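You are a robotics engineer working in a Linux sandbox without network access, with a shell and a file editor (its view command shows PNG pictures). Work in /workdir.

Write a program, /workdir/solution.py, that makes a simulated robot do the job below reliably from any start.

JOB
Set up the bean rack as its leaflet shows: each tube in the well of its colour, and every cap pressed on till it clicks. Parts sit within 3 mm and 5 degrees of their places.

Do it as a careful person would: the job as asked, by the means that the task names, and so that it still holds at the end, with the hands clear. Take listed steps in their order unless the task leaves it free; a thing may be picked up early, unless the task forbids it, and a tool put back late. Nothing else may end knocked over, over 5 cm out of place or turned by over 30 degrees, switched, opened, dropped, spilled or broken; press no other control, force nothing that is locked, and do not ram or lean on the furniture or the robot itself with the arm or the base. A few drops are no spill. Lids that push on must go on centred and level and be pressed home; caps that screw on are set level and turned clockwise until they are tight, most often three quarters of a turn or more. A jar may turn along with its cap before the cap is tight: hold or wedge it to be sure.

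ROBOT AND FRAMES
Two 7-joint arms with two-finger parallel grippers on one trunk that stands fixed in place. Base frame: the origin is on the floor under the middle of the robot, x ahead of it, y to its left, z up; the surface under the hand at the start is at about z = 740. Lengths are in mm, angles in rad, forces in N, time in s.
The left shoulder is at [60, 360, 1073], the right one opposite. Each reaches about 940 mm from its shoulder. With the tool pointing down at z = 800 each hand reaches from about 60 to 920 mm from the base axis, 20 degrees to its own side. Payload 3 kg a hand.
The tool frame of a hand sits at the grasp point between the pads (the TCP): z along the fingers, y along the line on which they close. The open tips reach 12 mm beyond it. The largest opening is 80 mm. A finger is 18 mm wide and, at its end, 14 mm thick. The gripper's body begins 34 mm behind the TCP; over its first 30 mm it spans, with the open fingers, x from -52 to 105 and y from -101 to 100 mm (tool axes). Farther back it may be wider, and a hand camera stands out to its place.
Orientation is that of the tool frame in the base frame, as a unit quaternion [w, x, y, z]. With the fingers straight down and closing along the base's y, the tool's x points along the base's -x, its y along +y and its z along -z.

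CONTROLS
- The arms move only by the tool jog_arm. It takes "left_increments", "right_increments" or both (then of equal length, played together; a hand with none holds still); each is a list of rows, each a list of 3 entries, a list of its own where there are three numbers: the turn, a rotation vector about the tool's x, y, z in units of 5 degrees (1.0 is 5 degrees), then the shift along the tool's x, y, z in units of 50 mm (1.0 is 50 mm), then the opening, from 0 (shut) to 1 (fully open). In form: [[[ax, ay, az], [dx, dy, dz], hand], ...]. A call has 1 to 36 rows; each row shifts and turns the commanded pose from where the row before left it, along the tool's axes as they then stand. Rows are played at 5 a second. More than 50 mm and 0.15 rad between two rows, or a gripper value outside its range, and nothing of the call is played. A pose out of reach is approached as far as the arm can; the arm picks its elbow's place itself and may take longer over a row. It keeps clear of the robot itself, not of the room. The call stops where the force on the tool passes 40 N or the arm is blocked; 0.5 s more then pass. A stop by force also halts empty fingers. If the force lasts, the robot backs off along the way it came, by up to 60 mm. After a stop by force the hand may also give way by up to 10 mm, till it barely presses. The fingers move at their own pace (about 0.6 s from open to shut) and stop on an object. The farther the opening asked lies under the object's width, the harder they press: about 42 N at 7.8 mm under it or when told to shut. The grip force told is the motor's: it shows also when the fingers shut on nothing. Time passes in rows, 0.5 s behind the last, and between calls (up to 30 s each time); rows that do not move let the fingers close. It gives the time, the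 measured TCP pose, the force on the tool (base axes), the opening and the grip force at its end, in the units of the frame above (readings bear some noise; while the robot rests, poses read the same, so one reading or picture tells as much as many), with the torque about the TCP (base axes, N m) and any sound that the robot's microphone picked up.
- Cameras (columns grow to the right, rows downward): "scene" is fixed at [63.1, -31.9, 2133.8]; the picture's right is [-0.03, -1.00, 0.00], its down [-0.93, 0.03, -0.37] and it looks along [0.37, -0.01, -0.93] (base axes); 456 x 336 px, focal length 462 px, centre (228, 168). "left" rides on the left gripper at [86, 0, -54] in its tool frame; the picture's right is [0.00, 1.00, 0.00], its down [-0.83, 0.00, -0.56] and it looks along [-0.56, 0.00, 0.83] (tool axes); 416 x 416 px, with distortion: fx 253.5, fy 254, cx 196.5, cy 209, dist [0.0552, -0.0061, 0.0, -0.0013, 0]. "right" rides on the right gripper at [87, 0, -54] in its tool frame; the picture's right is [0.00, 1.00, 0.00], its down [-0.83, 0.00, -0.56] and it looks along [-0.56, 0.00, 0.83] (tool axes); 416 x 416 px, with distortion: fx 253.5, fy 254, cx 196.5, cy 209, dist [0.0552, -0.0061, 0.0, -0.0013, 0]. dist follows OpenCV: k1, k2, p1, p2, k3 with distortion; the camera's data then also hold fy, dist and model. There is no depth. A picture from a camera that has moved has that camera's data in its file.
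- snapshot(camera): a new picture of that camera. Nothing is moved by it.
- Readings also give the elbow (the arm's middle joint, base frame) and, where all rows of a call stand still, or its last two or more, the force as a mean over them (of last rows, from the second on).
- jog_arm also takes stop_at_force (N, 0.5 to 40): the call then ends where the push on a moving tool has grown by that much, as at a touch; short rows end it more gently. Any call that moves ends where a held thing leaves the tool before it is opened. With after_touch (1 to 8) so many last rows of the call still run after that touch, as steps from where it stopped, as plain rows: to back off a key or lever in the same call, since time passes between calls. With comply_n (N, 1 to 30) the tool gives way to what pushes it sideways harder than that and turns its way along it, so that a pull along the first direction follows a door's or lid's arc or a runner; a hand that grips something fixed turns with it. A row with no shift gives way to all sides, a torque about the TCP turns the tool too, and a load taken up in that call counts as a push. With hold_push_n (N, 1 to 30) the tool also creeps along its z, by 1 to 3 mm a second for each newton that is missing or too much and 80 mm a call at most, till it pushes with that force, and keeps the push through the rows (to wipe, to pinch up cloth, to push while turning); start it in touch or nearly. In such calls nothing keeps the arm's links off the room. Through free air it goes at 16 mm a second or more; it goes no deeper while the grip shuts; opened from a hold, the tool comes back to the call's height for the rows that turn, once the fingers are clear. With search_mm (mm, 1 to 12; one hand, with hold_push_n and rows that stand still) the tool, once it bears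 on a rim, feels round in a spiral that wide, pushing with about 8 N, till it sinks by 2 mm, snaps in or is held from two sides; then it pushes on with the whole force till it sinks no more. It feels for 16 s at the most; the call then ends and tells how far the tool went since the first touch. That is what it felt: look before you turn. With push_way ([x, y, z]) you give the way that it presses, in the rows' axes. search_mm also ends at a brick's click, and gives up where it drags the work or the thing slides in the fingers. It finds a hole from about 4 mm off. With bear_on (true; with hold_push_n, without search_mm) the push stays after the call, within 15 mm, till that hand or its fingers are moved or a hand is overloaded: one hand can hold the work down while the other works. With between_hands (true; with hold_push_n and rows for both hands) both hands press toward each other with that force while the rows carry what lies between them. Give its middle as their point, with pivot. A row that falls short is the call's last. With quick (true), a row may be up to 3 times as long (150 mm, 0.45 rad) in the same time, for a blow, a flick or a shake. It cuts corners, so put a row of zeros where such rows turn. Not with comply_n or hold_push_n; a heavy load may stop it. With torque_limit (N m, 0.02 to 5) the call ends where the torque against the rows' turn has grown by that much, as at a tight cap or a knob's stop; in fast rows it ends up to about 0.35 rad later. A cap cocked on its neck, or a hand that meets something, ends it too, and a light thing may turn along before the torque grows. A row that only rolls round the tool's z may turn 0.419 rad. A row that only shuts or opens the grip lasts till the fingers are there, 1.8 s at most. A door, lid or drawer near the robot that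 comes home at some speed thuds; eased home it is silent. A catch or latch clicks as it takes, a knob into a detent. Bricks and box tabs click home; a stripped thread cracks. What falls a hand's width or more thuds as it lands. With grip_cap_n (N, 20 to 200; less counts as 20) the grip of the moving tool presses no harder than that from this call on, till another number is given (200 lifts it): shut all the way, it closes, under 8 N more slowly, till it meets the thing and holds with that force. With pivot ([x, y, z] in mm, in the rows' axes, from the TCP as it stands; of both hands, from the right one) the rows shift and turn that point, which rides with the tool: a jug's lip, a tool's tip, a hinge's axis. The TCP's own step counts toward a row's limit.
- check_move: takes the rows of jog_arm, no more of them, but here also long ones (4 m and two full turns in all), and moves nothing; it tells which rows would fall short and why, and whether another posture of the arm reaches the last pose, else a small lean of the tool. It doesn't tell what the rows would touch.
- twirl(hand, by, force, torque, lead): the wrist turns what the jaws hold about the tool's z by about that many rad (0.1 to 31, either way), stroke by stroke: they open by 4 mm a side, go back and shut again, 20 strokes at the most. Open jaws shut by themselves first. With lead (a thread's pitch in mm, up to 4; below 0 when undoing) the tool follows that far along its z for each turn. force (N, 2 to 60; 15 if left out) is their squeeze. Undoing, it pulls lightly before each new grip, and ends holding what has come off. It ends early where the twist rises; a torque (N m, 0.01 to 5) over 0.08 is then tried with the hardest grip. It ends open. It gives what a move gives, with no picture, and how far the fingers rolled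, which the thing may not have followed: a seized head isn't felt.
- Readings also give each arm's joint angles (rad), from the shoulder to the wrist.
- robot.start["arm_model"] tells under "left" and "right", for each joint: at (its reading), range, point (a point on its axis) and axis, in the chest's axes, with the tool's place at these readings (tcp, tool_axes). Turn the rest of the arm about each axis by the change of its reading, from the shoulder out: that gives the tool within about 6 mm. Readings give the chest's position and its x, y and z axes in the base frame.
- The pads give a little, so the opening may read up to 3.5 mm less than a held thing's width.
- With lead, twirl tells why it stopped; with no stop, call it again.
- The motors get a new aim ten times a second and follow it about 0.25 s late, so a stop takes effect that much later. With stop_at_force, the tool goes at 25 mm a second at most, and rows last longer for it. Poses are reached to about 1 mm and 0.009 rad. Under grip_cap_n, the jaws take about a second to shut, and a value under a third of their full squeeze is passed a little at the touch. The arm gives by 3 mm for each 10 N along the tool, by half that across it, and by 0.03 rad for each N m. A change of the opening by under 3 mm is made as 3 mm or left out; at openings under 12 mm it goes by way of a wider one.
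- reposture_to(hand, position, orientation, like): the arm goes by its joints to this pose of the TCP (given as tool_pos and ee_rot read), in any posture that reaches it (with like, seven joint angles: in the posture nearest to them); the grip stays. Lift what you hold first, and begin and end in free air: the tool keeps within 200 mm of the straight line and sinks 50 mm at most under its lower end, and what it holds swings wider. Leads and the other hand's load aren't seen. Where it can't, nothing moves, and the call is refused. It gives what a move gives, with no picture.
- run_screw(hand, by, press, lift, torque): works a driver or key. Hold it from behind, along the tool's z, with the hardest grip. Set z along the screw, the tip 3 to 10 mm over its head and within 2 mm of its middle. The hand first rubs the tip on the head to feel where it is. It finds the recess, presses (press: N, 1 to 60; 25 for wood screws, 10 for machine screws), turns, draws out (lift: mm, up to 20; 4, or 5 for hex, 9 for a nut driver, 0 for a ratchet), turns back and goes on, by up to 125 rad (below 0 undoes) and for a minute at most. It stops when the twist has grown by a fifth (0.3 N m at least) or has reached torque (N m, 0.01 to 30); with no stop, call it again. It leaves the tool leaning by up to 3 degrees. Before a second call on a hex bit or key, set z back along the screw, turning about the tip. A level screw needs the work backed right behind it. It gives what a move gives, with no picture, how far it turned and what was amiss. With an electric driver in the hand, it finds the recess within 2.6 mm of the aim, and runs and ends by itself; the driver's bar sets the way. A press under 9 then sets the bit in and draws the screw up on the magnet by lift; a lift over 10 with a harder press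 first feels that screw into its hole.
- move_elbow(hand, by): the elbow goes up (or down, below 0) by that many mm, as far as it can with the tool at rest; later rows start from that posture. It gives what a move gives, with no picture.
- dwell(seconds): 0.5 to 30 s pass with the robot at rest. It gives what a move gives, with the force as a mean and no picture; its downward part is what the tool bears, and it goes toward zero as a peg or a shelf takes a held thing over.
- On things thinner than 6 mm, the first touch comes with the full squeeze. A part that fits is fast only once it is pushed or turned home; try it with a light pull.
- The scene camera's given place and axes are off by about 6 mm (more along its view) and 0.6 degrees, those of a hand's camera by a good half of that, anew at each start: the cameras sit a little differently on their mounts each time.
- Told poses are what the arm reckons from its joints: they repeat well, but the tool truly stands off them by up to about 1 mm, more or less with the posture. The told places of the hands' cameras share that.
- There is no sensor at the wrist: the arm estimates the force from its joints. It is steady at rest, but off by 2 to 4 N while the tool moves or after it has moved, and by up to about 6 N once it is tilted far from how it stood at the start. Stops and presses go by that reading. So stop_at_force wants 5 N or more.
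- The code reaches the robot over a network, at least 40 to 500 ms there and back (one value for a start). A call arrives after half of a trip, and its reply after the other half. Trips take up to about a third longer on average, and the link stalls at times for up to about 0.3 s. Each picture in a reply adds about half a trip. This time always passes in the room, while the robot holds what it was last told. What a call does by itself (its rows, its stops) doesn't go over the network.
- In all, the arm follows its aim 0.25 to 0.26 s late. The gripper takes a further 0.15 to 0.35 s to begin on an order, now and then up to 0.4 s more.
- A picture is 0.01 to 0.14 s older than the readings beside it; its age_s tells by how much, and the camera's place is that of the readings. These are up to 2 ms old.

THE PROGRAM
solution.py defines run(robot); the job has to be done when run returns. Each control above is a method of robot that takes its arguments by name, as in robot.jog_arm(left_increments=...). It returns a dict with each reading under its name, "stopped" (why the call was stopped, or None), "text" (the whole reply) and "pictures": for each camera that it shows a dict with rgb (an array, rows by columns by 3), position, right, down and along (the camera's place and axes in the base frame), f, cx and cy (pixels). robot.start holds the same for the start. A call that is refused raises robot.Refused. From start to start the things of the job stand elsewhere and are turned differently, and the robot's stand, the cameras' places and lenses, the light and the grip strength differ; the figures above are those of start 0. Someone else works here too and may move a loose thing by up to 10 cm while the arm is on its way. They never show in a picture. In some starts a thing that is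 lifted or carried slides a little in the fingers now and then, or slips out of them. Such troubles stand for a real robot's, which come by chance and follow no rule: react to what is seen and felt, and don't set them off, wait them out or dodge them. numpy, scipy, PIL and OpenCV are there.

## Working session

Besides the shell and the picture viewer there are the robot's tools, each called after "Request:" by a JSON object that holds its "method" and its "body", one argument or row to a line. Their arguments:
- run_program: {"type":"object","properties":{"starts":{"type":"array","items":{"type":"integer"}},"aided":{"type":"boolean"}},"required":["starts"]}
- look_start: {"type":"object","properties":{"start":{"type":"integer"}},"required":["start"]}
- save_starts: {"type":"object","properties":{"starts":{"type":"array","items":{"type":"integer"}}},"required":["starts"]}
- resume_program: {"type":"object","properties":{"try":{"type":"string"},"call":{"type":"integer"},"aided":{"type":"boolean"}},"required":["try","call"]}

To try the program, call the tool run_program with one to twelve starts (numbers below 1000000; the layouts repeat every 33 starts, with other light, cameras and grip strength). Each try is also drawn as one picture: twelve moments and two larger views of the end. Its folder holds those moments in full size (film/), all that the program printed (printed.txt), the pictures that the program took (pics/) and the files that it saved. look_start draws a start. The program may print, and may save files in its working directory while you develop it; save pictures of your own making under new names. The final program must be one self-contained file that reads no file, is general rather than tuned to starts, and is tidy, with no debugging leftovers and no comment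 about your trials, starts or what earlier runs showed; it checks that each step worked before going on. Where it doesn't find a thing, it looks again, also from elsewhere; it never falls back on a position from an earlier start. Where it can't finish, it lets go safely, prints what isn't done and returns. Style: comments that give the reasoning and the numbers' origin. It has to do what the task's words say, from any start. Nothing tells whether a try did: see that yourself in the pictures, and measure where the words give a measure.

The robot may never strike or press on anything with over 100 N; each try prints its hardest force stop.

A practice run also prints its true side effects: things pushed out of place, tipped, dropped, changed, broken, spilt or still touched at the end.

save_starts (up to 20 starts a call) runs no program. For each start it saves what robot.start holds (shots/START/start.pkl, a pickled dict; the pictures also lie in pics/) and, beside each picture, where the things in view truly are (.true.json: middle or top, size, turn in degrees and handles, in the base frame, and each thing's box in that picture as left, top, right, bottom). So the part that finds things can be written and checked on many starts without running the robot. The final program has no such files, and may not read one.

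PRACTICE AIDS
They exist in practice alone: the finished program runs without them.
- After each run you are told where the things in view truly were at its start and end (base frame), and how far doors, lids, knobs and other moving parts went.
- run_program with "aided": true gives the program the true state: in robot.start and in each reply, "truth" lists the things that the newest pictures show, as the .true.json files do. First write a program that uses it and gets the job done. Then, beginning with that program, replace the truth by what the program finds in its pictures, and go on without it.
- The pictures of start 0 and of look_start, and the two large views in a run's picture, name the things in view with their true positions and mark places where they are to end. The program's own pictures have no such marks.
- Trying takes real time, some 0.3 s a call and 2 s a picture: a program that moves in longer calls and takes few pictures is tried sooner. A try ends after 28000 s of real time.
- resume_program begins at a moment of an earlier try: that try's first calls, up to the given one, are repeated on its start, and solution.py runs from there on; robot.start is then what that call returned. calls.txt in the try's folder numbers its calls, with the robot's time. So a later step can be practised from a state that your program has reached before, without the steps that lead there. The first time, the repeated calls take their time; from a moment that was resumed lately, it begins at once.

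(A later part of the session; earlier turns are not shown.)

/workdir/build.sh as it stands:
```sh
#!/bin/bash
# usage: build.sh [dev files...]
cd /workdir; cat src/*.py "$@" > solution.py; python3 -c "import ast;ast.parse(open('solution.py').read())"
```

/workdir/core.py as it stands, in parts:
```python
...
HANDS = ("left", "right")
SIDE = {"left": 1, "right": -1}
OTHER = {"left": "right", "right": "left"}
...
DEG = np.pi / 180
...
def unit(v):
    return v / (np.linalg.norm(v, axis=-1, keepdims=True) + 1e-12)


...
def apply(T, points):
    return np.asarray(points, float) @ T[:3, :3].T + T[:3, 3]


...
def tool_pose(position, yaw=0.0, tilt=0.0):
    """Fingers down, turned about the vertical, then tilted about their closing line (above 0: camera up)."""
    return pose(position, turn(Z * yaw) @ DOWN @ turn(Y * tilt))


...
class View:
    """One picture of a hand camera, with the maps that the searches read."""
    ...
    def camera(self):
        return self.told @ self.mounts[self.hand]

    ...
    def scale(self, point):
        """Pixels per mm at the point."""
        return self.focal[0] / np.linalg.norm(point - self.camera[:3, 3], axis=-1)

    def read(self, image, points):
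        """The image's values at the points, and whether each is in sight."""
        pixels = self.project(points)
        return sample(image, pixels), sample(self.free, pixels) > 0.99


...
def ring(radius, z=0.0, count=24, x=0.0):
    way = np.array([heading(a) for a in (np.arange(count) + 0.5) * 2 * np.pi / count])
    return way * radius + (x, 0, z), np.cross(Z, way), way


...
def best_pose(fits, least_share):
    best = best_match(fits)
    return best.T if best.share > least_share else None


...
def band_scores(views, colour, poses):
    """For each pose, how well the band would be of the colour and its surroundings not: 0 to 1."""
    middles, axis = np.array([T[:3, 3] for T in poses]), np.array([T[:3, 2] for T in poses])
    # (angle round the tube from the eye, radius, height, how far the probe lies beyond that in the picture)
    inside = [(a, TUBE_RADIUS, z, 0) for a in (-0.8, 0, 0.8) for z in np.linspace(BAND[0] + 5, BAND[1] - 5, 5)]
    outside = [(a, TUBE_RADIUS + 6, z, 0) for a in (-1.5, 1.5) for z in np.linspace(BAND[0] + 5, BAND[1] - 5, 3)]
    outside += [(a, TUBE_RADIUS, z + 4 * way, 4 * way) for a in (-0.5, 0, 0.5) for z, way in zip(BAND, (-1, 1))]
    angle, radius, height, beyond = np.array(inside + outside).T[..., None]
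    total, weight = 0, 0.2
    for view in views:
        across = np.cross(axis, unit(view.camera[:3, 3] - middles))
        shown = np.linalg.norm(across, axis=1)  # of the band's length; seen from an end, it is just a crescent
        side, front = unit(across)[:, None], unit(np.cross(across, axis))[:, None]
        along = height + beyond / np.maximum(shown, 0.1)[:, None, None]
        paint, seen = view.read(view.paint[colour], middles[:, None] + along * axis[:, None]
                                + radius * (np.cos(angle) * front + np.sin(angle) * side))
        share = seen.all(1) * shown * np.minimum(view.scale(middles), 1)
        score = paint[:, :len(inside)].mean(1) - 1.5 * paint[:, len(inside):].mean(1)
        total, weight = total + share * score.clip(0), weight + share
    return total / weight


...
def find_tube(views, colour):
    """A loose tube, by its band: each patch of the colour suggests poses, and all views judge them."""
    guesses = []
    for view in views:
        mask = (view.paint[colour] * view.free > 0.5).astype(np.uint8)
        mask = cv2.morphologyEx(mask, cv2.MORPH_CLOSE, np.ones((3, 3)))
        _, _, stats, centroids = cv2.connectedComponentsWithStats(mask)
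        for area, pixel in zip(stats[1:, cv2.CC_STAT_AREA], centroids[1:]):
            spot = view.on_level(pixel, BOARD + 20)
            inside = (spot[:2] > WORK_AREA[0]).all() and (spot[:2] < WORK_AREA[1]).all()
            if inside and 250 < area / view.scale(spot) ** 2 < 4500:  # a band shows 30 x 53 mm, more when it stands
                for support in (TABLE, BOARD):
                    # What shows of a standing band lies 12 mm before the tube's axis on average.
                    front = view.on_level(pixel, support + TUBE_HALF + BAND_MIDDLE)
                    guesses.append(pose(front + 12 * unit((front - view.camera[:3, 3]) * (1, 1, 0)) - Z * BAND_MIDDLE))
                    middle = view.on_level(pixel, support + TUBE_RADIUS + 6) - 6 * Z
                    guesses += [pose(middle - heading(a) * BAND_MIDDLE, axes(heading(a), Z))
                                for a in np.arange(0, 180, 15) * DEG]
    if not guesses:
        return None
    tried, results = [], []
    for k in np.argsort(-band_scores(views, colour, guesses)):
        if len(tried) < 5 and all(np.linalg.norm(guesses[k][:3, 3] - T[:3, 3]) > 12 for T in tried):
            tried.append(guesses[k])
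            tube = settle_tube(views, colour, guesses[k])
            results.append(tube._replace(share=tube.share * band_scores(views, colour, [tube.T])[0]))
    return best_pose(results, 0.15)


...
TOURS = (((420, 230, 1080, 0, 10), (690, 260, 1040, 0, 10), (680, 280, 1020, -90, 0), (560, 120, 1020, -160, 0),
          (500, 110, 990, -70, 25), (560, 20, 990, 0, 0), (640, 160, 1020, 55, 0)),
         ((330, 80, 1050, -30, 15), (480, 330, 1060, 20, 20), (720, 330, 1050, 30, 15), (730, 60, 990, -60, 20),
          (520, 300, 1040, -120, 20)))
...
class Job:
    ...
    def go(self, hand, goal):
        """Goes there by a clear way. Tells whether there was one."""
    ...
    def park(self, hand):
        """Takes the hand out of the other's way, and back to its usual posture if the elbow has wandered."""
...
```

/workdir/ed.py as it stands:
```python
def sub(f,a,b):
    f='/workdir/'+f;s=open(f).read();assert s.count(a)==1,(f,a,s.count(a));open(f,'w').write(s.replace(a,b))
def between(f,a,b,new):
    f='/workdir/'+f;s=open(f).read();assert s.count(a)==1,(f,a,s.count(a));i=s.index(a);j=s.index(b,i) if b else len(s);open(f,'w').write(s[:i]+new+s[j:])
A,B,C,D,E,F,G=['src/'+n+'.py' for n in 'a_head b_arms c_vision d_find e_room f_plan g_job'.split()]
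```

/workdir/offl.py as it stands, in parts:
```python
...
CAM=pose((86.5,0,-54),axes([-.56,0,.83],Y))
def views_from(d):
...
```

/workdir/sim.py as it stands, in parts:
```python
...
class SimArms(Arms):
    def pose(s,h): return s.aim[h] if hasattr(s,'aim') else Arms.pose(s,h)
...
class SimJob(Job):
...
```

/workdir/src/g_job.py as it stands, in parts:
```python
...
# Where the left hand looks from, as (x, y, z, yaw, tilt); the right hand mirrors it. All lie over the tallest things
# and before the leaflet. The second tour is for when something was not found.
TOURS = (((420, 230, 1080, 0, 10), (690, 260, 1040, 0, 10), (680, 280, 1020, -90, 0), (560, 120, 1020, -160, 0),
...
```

View /workdir/m.png

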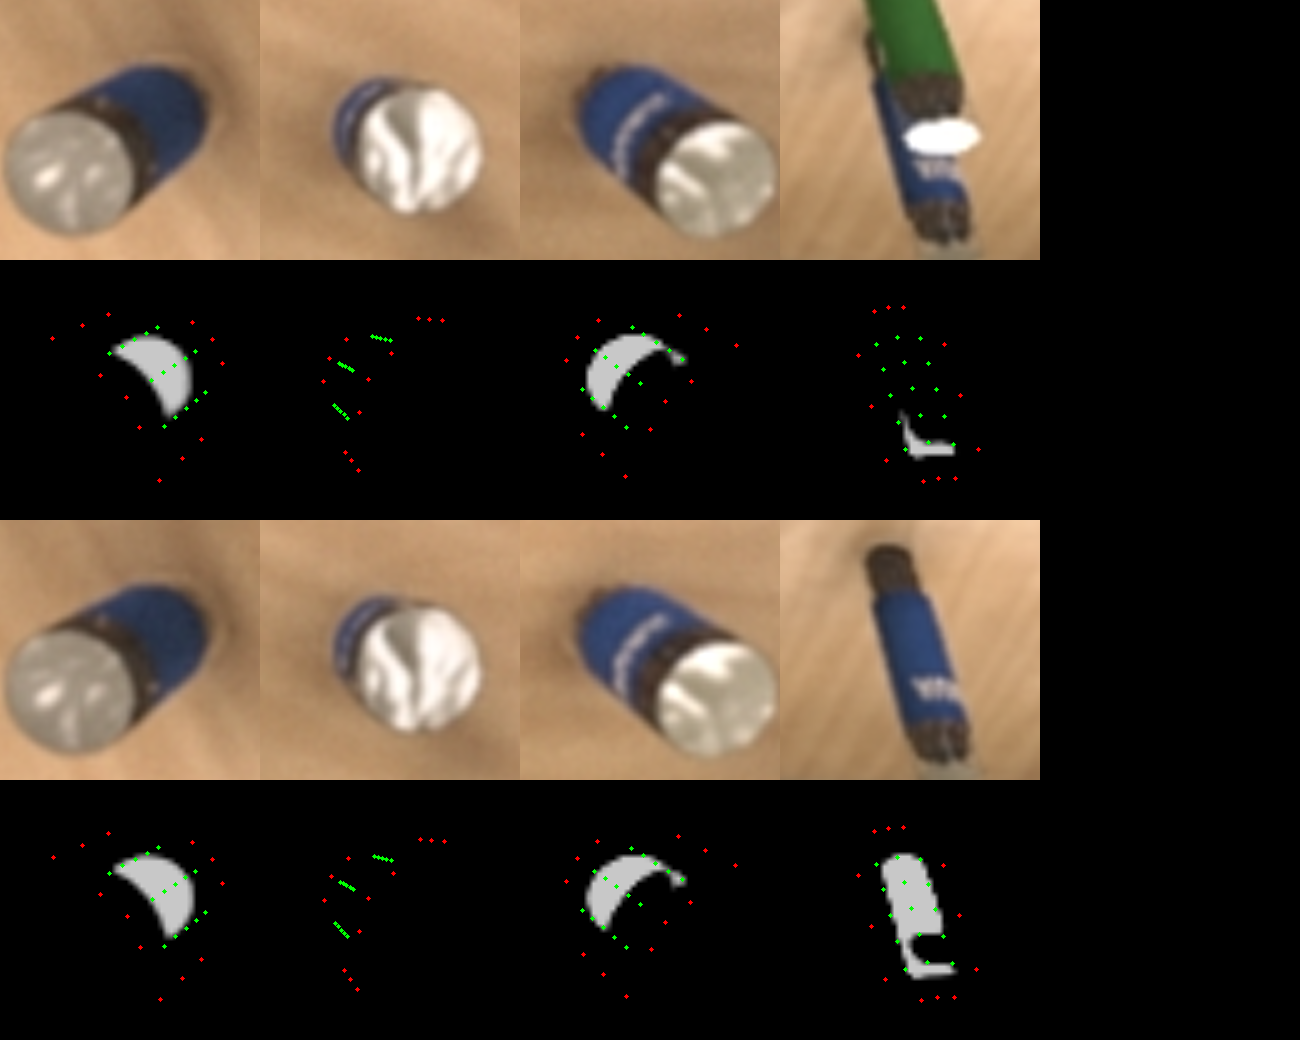

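```bash
cd /workdir && export OMP_NUM_THREADS=1 && python3 - <<'EOF'
from ed import *
sub(D,"for a in (-0.8, 0, 0.8) for z in","for a in (-0.6, 0, 0.6) for z in")
EOF
python3 t58.py | sed -n 2,5p; python3 tubeeval.py steep all n2s 0; python3 tubeeval.py all s2 n2 10;  python3 tubeeval.py gone s4 n2g 8
```

```text
    [([429.0, 351.0, 787.0], np.float64(0.09)), ([427.0, 347.0, 801.0], np.float64(0.07))]
    [([429.0, 351.0, 789.0], np.float64(0.16)), ([429.0, 351.0, 790.0], np.float64(0.16))]
    [([428.0, 351.0, 788.0], np.float64(0.31)), ([428.0, 348.0, 798.0], np.float64(0.19))]
    [([428.0, 351.0, 789.0], np.float64(0.3)), ([428.0, 351.0, 791.0], np.float64(0.3))]
267 none 24 wrong 3
true  [0.0, 0.0, 0.0, 0.34, 0.42, 0.52, 0.61, 0.65, 0.73]
false [0.0, 0.0, 0.0, 0.04, 0.07, 0.11, 0.16, 0.19, 0.2]
367 none 1 wrong 0
true  [0.15, 0.27, 0.42, 0.66, 0.73, 0.78, 0.83, 0.88, 0.93]
false [0.0, 0.0, 0.0, 0.0, 0.05, 0.08, 0.14, 0.17, 0.42]
64 017_start76 red [717.0, 307.0, 804.0] 0 err None true 0.15 false 0.13 (347, [717.0, 308.0, 803.0], True)
64 017_start76 green [630.0, 347.0, 804.0] 0 err 1 true 0.18 false 0.07 (291, [630.0, 347.0, 803.0], True)
192 none 187 wrong 5
true  [0.0, 0.0, 0.0, 0.0, 0.0, 0.0, 0.0, 0.0, 0.0]
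false [0.0, 0.0, 0.0, 0.03, 0.06, 0.09, 0.14, 0.16, 0.18]
0 016_start0 red [550.0, 281.0, 804.0] 0 err None true 0 false 0.12 (178, [728.0, -412.0, 747.0], False)
44 017_start69 yellow [526.0, 119.0, 755.0] 90 err None true 0 false 0.13 (287, [415.0, -62.0, 752.0], False)
48 017_start71 yellow [681.0, 142.0, 803.0] 0 err None true 0 false 0.11 (327, [738.0, -1.0, 752.0], False)
60 017_start74 yellow [673.0, 117.0, 803.0] 0 err 176 true 0 false 0.17 (311, [724.0, -46.0, 762.0], False)
64 017_start76 red [717.0, 307.0, 804.0] 0 err None true 0 false 0.13 (320, [638.0, -272.0, 754.0], False)
92 018_start82 red [580.0, 201.0, 804.0] 0 err None true 0 false 0.11 (304, [527.0, -458.0, 747.0], False)
96 018_start85 red [524.0, 310.0, 804.0] 0 err None true 0 false 0.12 (316, [525.0, -311.0, 741.0], False)
96 018_start85 yellow [762.0, 371.0, 803.0] 0 err None true 0 false 0.1 (451, [677.0, 147.0, 747.0], False)
```

```bash
cd /workdir && cat src/b_arms.py; cat sim.py | head -80
```

```text
# ---------------------------------------------------------------- arms

class Chain:
    """The joints of one arm, to foresee whether it can follow a path."""

    def __init__(self, model, chest):
        self.at, self.range = np.array(model["at"]), np.array(model["range"])
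        self.point = apply(chest, model["point"])
        self.axis = unit(np.array(model["axis"]) @ chest[:3, :3].T)
        self.tool = chest @ pose(model["tcp"], np.array(model["tool_axes"]).T)

    def forward(self, q):
        """The tool's pose, and each joint's point and axis."""
        R, p, points, directions = np.eye(3), np.zeros(3), [], []
        for point, axis, angle in zip(self.point, self.axis, q - self.at):
            points.append(R @ point + p)
            directions.append(R @ axis)
            R = R @ turn(axis * angle)
            p = points[-1] - R @ point
        return pose(p, R) @ self.tool, np.array(points), np.array(directions)

    def follow(self, q, path):
        """Joint angles along the path by least joint motion, or None where a joint or the reach runs out."""
        track = []
        for goal in path:
            for _ in range(8):
                T, points, directions = self.forward(q)
                error = np.r_[(goal[:3, 3] - T[:3, 3]) / 300,  # 300 mm, about a link's length, weigh as 1 rad
                              cv2.Rodrigues(goal[:3, :3] @ T[:3, :3].T)[0].ravel()]
                if np.linalg.norm(error) < 0.004:
                    break
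                J = np.vstack([np.cross(directions, T[:3, 3] - points).T / 300, directions.T])
                q = q + J.T @ np.linalg.solve(J @ J.T + 2e-3 * np.eye(6), error)
                q = np.clip(q, self.range[:, 0] + 0.1, self.range[:, 1] - 0.1)
                q[3] = max(q[3], 0.65)  # a straighter elbow is singular and feels forces badly
            else:
                return None
            track.append(q)
        return track


class Arms:
    """Moves the arms and keeps their newest readings."""

    def __init__(self, robot):
        self.robot, self.readings = robot, dict(robot.start)
        chest = pose(robot.start["chest position"], np.array(robot.start["chest axes"]).T)
        self.chain = {h: Chain(robot.start["arm_model"][h], chest) for h in HANDS}
        self.aim = {h: self.pose(h) for h in HANDS}
        self.opening = {h: min(self.gap(h), 80.0) for h in HANDS}
        self.clicked = False

    def pose(self, hand):
        w, x, y, z = self.readings[hand + "_ee_rot"]
        return pose(self.readings[hand + "_tool_pos"], Rotation.from_quat([x, y, z, w]).as_matrix())

    def joints(self, hand):
        return np.array(self.readings[hand + "_joint angles"])

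    def gap(self, hand):
        return self.readings[hand + "_finger_gap"]

    def force(self, hand):
        return np.array(self.readings[hand + "_force"])

    def rows(self, hand, path):
        rows, last = [], self.aim[hand]
        for T in path:
            step = inverse(last) @ T
            rows.append([(rotvec(step[:3, :3]) / (5 * DEG)).tolist(), (step[:3, 3] / 50).tolist(),
                         self.opening[hand] / 80])
            last = T
        return rows

    def note(self, reply):
        self.readings.update(reply)
        self.clicked |= any(sound in str(reply.get("heard")) for sound in ("snap", "click"))
        return reply

    def play(self, hand, path, **options):
        """Plays the path. Returns why it ended early, or None."""
        for first in range(0, len(path), 36):  # the most rows that a call takes
            part = path[first:first + 36]
            stop = self.note(self.robot.jog_arm(**{hand + "_increments": self.rows(hand, part)}, **options))["stopped"]
            # Rows add to the commanded pose, which is known unless the arm was stopped or gave way.
            self.aim[hand] = self.pose(hand) if stop or "hold_push_n" in options else part[-1]
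            if stop:
                return stop
        return None

    def travel(self, hand, path):
        """Plays a path through free air, and lets the next one make up for what the arm is off at its end."""
        stop, T = self.play(hand, path), self.pose(hand)
        miss = inverse(self.aim[hand]) @ T
        miss = np.r_[miss[:3, 3], rotvec(miss[:3, :3])]
        # Up to 3 mm is friction, which changes with the next move; making up for all of it would overshoot.
        slight = np.linalg.norm(miss[:3]) < 3 and np.linalg.norm(miss[3:]) < 1.5 * DEG
        self.aim[hand] = self.aim[hand] @ nudge(miss / 2) if slight else T
        if stop or distance(path[-1], T) > 15 or angle_between(path[-1], T) > 5 * DEG:
            raise Trouble(f"the {hand} arm did not get there: {stop or 'it fell short'}")

    def line(self, hand, goal, step=40, **options):
        return self.play(hand, segment(self.aim[hand], goal, step), **options)

    def grip(self, hand, opening, **options):
        self.opening[hand] = opening
        return self.play(hand, [self.aim[hand]], **options)

    def reposture(self, hand, goal, joints):
        """Goes there by the joints: into the posture nearest to these angles or, if there is no way, into any."""
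        x, y, z, w = Rotation.from_matrix(goal[:3, :3]).as_quat()
        place = dict(hand=hand, position=goal[:3, 3].tolist(), orientation=[w, x, y, z])
        try:
            self.note(self.robot.reposture_to(**place, like=joints.tolist()))
        except self.robot.Refused:
            self.note(self.robot.reposture_to(**place))
        self.aim[hand] = self.pose(hand)
# offline: run the job's logic on true layouts, with kinematics only
from devlib import *
from multiprocessing import Pool
import traceback,io,contextlib
def true_room(room,s):
    T=truth(s);tt=get(T,'rack parts')[0]
    room.board=pose((*tt['centre'][:2],BOARD),turn(Z*tt['yaw']*DEG))
    tl=get(T,'bean rack leaf')
    room.leaflet=pose((*tl[0]['centre'][:2],TABLE),turn(Z*tl[0]['yaw']*DEG))@pose((0,-96,0)) if tl else room.board@pose((280,160,-16))
    room.wood=np.ones(GRID.shape[:2],np.float32)
    t=get(T,'bean rack base')[0];R=turn(Z*t['yaw']*DEG)
    if t['tilt']: R=turn(Y*t['tilt']*DEG)@R
    room.base.T=pose(t['centre'],R)@pose((0,6,-13.5))
    t=get(T,'oak')[0];room.bar.T=pose(t['centre'],turn(Z*t['yaw']*DEG))@pose(Z*5)
    for u in room.tubes:
        t=get(T,u.colour+' bean')[0];u.T=pose(t['centre'],axes(heading((t['yaw']-90+180*(s>=33))*DEG),Z) if t['tilt']>45 else np.eye(3))
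    for u,t in zip(room.caps,get(T,'tube cap')):
        R=np.eye(3)
        if t['tilt']>150: R=turn(np.pi*X)
        elif t['tilt']>10:
            l=apply(inverse(room.board),t['centre']);k=(np.abs(l[:2])-BOARD_HALF).argmax();o=room.board[:3,k]*np.sign(l[k])
            R=axes(Z+np.tan(t['tilt']*DEG)*o,o)
        u.T=pose(t['centre'],R)
class Fake:
    class Refused(Exception): pass
    def __init__(s,start): s.start=start
def desc(tool):
    l,y=lean_and_yaw(tool);return f"y{y/DEG:.0f}l{lean_of(tool)/DEG:.0f}"
class SimArms(Arms):
    def pose(s,h): return s.aim[h] if hasattr(s,'aim') else Arms.pose(s,h)
    def play(s,h,path,**o):
        C=s.chain[h];q=s.joints(h);tr=C.follow(q,path)
        if tr is None:
            s.out.append('<short>');C2=Chain.__new__(Chain);C2.__dict__=dict(C.__dict__);C2.range=C.range+[-.09,.09];tr=C2.follow(q,path)
            if tr is None: return 'fell short'
        s.readings[h+'_joint angles']=tr[-1];s.aim[h]=path[-1]
        if h=='left': s.ymax=max(s.ymax,max(C.forward(x)[1][3,1] for x in tr))
    def reposture(s,h,goal,q):
        s.out.append('R' if distance(goal,s.aim[h])<5 else 'NOPARK'+str(s.aim[h][:3,3]));s.aim[h]=goal;s.readings[h+'_joint angles']=q
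class SimJob(Job):
    def __init__(s,n):
        Job.__init__(s,Fake(pickle.load(open(f'shots/{n%33}/start.pkl','rb'))));s.arms=SimArms(s.robot);s.planner.arms=s.arms;s.out=s.arms.out=[];s.arms.ymax=0;true_room(s.room,n)
        for h in HANDS: s.park(h)
    def look(s,h): return None
    def check_hold(s,h): pass
    def survey(s):
        s.n=getattr(s,'n',0)+1
        if s.n>2: raise KeyboardInterrupt
    def check_seats(s): pass
    def look_again(s,p,v): pass
    def see_grip(s,p,v): pass
    def see_seat(s,p,v): pass
    def hide_around(s,v,*a,**k): pass
    def see_offer(s,p,t): p.T=s.arms.pose(p.hand)@p.grip
    def see_on_rack(s,p,v): p.T,p.seated=s.room.seat_of(p),True
    def press(s,h): s.arms.clicked=True
    def close_on(s,p,h,tool):
        if s.arms.line(h,tool,15): raise Trouble('short')
        s.out.append((f"[{desc(s.arms.aim[p.hand])}]" if p.hand else p.name[:3]+':')+h[0].upper()+desc(tool));return inverse(tool)@p.T
    def release(s,p,o):
        s.out.append('>'+desc(s.arms.aim[p.hand]));return Job.release(s,p,o)
    def leave(s,p,*a):
        s.out.append('LEAVE');Job.leave(s,p,*a);s.out.append(f"@{p.T[0,3]:.0f},{p.T[1,3]:.0f}")
    def move_in(s,h,tool): s.out.append('SHOVE'+h[0]+desc(tool)+str(tool[:3,3]));return not s.arms.line(h,tool,15)
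    def step(s,p):
        try: Job.step(s,p)
        except Trouble: raise
        except Exception: s.out.append('EXC '+traceback.format_exc()[-500:]);raise KeyboardInterrupt
    def make_room(s,p): s.out.append('ROOM('+p.name[:3]+')');Job.make_room(s,p)
def one(n,setup=None):
    t0=time.time();f=io.StringIO();J=SimJob(n)
    if setup: setup(J)
    def h(*a): J.out.append('TIMEOUT');raise KeyboardInterrupt
    import signal;signal.signal(signal.SIGALRM,h);signal.alarm(130)
    try:
        with contextlib.redirect_stdout(f): J.do();J.finish()
    except KeyboardInterrupt: f.write('ABORT')
    except Exception: J.out.append('EXC '+traceback.format_exc()[-500:])
    o=' '.join(J.out);txt=f.getvalue().replace('The rack is set up, and all five caps have clicked.\n','').replace('Trouble:','')
    txt='|'.join(dict.fromkeys(txt.split('\n')))
```

```bash
cd /workdir && cat > t64.py <<'EOF'
from sim import *
from offl import views_from,CAM
N,V,getv,m=views_from('runs/033_start1052');v0=getv(N[0])
def st_pose(h,st):
    x,y,z,yaw,t=st;s=SIDE[h];return tool_pose((x,s*y,z),s*yaw*DEG,t*DEG)
def station(h,st):
    tool=st_pose(h,st);cam=tool@CAM
    p=dict(V[N[0]][0],rgb=v0.rgb,position=cam[:3,3],along=cam[:3,2],right=cam[:3,0]);return View(p,h,tool,80,{h:np.eye(4) for h in HANDS})
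def cover(views,P):
    return sum(v.read(v.free,apply(pose(P),np.vstack([ring(21,z,6)[0] for z in (-30,38)])))[1].all()*np.linalg.norm(np.cross(Z,unit(v.camera[:3,3]-P)))*min(v.scale(P),1) for v in views)
T2=eval(sys.argv[1])
vs=[station(h,s) for h in HANDS for s in TOURS[0]+T2];ys=range(0,561,40)
print('     ',' '.join(f'{y:4}' for y in ys))
for x in range(220,700,60): print(f'{x:5}',' '.join(f'{cover(vs,np.array([x,y,790.])):4.1f}' for y in ys))
ok=np.zeros((2,len(T2)),int)
for n in range(0,33,3):
    J=SimJob(n)
    for i,h in enumerate(HANDS):
        J.park(OTHER[h])
        for k,s in enumerate(T2):
            try: ok[i,k]+=J.go(h,st_pose(h,s))
            except Trouble as e: print(e)
        J.park(h)
    if any('NOPARK' in o or 'short' in o for o in J.out): print(n,J.out)
print(ok.tolist())
EOF
export OMP_NUM_THREADS=1; python3 t64.py "((330, 80, 1050, -30, 15), (480, 330, 1060, 20, 20), (720, 330, 1050, 30, 15), (730, 60, 990, -60, 20),(520, 300, 1040, -120, 20),(580,340,1020,-170,15),(400,-60,1020,-90,10))"
```

```text
         0   40   80  120  160  200  240  280  320  360  400  440  480  520  560
  220  1.3  1.7  1.7  1.7  0.9  0.4  0.0  0.0  0.0  0.0  0.0  0.4  0.0  0.0  0.0
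  280  1.9  1.9  1.6  2.0  1.3  0.2  0.7  1.1  1.2  1.1  1.1  0.7  0.3  0.0  0.0
  340  2.2  2.1  2.7  1.9  2.3  2.5  2.2  1.9  1.5  1.6  1.3  1.0  0.3  0.3  0.0
  400  1.9  2.8  2.3  2.2  2.1  2.5  2.5  1.7  1.4  1.5  1.6  1.3  0.3  0.3  0.3
  460  4.1  3.4  3.2  3.0  2.0  2.0  2.8  2.0  1.6  1.7  1.5  1.2  0.9  1.1  0.3
  520  4.8  4.1  3.9  4.4  3.7  3.6  3.2  2.5  2.1  2.0  2.2  2.0  1.3  0.4  0.0
  580  5.4  5.4  3.7  4.5  4.0  3.4  3.4  2.7  2.7  2.3  2.0  1.8  1.3  0.4  0.0
  640  4.8  3.5  3.1  2.9  4.3  3.3  2.6  2.3  2.1  2.2  1.2  1.2  1.0  1.1  0.4
[[11, 11, 11, 0, 11, 11, 11], [11, 11, 11, 0, 11, 11, 11]]
```

```bash
cd /workdir && export OMP_NUM_THREADS=1; python3 t64.py "((330, 80, 1050, -30, 15), (480, 330, 1060, 20, 20), (720, 330, 1050, 30, 15), (690, 100, 1050, -60, 20),(520, 300, 1040, -120, 20),(580,340,1020,-170,15),(400,-60,1020,-90,10))" | tail -3;  python3 t64.py "((330, 80, 1050, -30, 15), (480, 330, 1060, 20, 20), (720, 330, 1050, 30, 15), (670, 130, 1030, -50, 10),(520, 300, 1040, -120, 20),(580,340,1020,-170,15),(400,-60,1020,-90,10))" | tail -2
```

```text
  580  5.2  5.2  3.6  4.3  4.2  3.6  3.6  2.7  2.7  2.3  2.0  1.8  1.3  0.4  0.0
  640  4.7  3.4  3.0  2.8  4.1  3.4  2.8  2.3  2.1  2.2  1.2  1.2  1.0  1.1  0.4
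[[11, 11, 11, 11, 11, 11, 11], [11, 11, 11, 11, 11, 11, 11]]
  640  4.9  3.6  3.1  2.9  4.2  3.4  2.7  2.3  2.1  2.2  1.2  1.2  1.0  1.1  0.4
[[11, 11, 11, 11, 11, 11, 11], [11, 11, 11, 11, 11, 11, 11]]
```

```bash
cd /workdir && export OMP_NUM_THREADS=1; python3 - <<'EOF'
from ed import *
sub(G,"""         ((330, 80, 1050, -30, 15), (480, 330, 1060, 20, 20), (720, 330, 1050, 30, 15), (730, 60, 990, -60, 20),
          (520, 300, 1040, -120, 20)))
""","""         ((330, 80, 1050, -30, 15), (480, 330, 1060, 20, 20), (720, 330, 1050, 30, 15), (690, 100, 1050, -60, 20),
          (520, 300, 1040, -120, 20), (580, 340, 1020, -170, 15), (400, -60, 1020, -90, 10)))
""")
sub(G,"The second tour is for when something was not found.","The second tour is for when something was not found: it shows the table's corners aslant.")
sub(D,"    return best_pose(results, 0.15)\n","    return best_pose(results, 0.18)  # tubes mostly get over 0.4, labels and other things of the colour under 0.15\n")
EOF
awk 'length>120{print FILENAME": "FNR}' src/*.py; sed -n 4,7p src/g_job.py; cat stock.py | head -40
```

```text
# Where the left hand looks from, as (x, y, z, yaw, tilt); the right hand mirrors it. All lie over the tallest things
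# and before the leaflet. The second tour is for when something was not found: it shows the table's corners aslant.
TOURS = (((420, 230, 1080, 0, 10), (690, 260, 1040, 0, 10), (680, 280, 1020, -90, 0), (560, 120, 1020, -160, 0),
from capeval import *
def one(a):
    n,g=a;s=pickle.load(open(f'capset/{n:03}.pkl','rb'));job=Job.__new__(Job);job.room=r=Room();job.mounts={h:np.eye(4) for h in HANDS};job.calibrated=False;vs=[]
    for l in s['views']:
        p=dict(l['picture']);rgb=cv2.imdecode(p['rgb'],1).astype(np.float32);p['rgb']=np.clip(rgb*g[HANDS.index(l['hand'])],0,255).astype(np.uint8)
        vs.append(View(p,l['hand'],l['tool'],l['gap'],job.mounts))
    job.take_stock(vs);ref=room_of(s);out=[]
    if r.board is None: out.append('no board')
    elif s.get('board') is not None and distance(r.board,s['board'])>6: out.append(f"board {distance(r.board,s['board']):.0f}")
    if r.leaflet is None: out.append('no leaflet')
    elif s.get('leaflet') is not None and distance(r.leaflet,s['leaflet'])>25: out.append(f"leaflet {distance(r.leaflet,s['leaflet']):.0f}")
    for p,q in zip(r.parts[:7],ref.parts):
        if p.T is None: out.append('no '+p.name)
        elif q.T is not None and (distance(p.T,q.T)>4 or p.T[:3,2]@q.T[:3,2]<.95): out.append(f'{p.name} {distance(p.T,q.T):.0f} {p.T[:3,2]@q.T[:3,2]:.1f}')
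    for t in loose(s):
        c=min([c.T for c in r.caps if c.T is not None],key=lambda T:np.linalg.norm(T[:3,3]-t['centre']),default=np.eye(4));d=np.linalg.norm(c[:3,3]-t['centre'])
        tilt=np.degrees(np.arccos(np.clip(c[2,2],-1,1)))
        if d>12: out.append('cap miss')
        elif d>4.5 or abs(tilt-t['tilt'])>20: out.append(f"cap off {d:.0f} {tilt:.0f}/{t['tilt']}")
    dm=max(np.linalg.norm((job.mounts[h]-s['mounts'][h])[:3,3]) for h in HANDS)
    if dm>1.5: out.append(f'mount {dm:.1f}')
    return n,s['d'][5:],g,out
if __name__=='__main__':
    seen={}
    for n in range(237):
        s=pickle.load(open(f'capset/{n:03}.pkl','rb'))
        if s['k']==0 and s['d'][5:8] not in('024','025'): seen[int(s['d'].split('start')[1])%33]=n
    ns=sorted(seen.values());G=[tuple(map(float,a.split(','))) for a in sys.argv[1:]]
    with mp.Pool(2) as P:
        R=P.map(one,[(n,G[k%len(G)]) for k,n in enumerate(ns)],chunksize=1)
    print(len(R),'layouts');[print(*x) for x in R if x[3]]
```

```bash
cd /workdir && export OMP_NUM_THREADS=1; time python3 stock.py 1,1
```

```text
33 layouts
real	4m44.441s
user	8m54.834s
sys	0m3.112s
```

```bash
cd /workdir && ./build.sh && cp solution.py bak/final_d.py && rm -rf bak/src_final_d && cp -r src bak/src_final_d && diff <(cat bak/final_c.py) solution.py
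```

```text
166c166
<          "blue": (222, 20, 0.44), "purple": (282, 28, 0.3)}
---
>          "blue": (222, 20, 0.34), "purple": (282, 28, 0.3)}
524a525
>         seen &= np.isfinite(moved).all((0, 2))
763,767c764,768
<     # (angle round the tube from the eye, radius, height)
<     inside = [(a, TUBE_RADIUS, z) for a in (-0.8, 0, 0.8) for z in np.linspace(BAND[0] + 5, BAND[1] - 5, 5)]
<     outside = [(a, TUBE_RADIUS + 6, z) for a in (-1.5, 1.5) for z in np.linspace(BAND[0] + 5, BAND[1] - 5, 3)]
<     outside += [(a, TUBE_RADIUS, z) for a in (-0.5, 0, 0.5) for z in (BAND[0] - 8, BAND[1] + 8)]
<     angle, radius, height = np.array(inside + outside).T[..., None]
---
>     # (angle round the tube from the eye, radius, height, how far the probe lies beyond that in the picture)
>     inside = [(a, TUBE_RADIUS, z, 0) for a in (-0.6, 0, 0.6) for z in np.linspace(BAND[0] + 5, BAND[1] - 5, 5)]
>     outside = [(a, TUBE_RADIUS + 6, z, 0) for a in (-1.5, 1.5) for z in np.linspace(BAND[0] + 5, BAND[1] - 5, 3)]
>     outside += [(a, TUBE_RADIUS, z + 4 * way, 4 * way) for a in (-0.5, 0, 0.5) for z, way in zip(BAND, (-1, 1))]
>     angle, radius, height, beyond = np.array(inside + outside).T[..., None]
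770,771c771,772
<         sight = unit(view.camera[:3, 3] - middles)
<         across = np.cross(axis, sight)
---
>         across = np.cross(axis, unit(view.camera[:3, 3] - middles))
>         shown = np.linalg.norm(across, axis=1)  # of the band's length; seen from an end, it is just a crescent
773c774,775
<         paint, seen = view.read(view.paint[colour], middles[:, None] + height * axis[:, None]
---
>         along = height + beyond / np.maximum(shown, 0.1)[:, None, None]
>         paint, seen = view.read(view.paint[colour], middles[:, None] + along * axis[:, None]
775c777
<         share = seen.all(1) * (across ** 2).sum(1) * np.minimum(view.scale(middles), 1)
---
>         share = seen.all(1) * shown * np.minimum(view.scale(middles), 1)
826c828,829
<         return fit(views, tube_outline(colour), pose(T[:3, 3]), (30, 30, 1.5, 0.5 * DEG, 0.5 * DEG, 0.01), reaches)
---
>         slack = (30, 30, 1.5, 0.5 * DEG, 0.5 * DEG, 0.01)
>         return fit(views, tube_outline(colour, foil=True), pose(T[:3, 3]), slack, reaches)
857c860
<     return best_pose(results, 0.15)
---
>     return best_pose(results, 0.18)  # tubes mostly get over 0.4, labels and other things of the colour under 0.15
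1649c1652
< # and before the leaflet. The second tour is for when something was not found.
---
> # and before the leaflet. The second tour is for when something was not found: it shows the table's corners aslant.
1652,1653c1655,1656
<          ((330, 80, 1050, -30, 15), (480, 330, 1060, 20, 20), (720, 330, 1050, 30, 15), (730, 60, 990, -60, 20),
<           (520, 300, 1040, -120, 20)))
---
>          ((330, 80, 1050, -30, 15), (480, 330, 1060, 20, 20), (720, 330, 1050, 30, 15), (690, 100, 1050, -60, 20),
>           (520, 300, 1040, -120, 20), (580, 340, 1020, -170, 15), (400, -60, 1020, -90, 10)))
```

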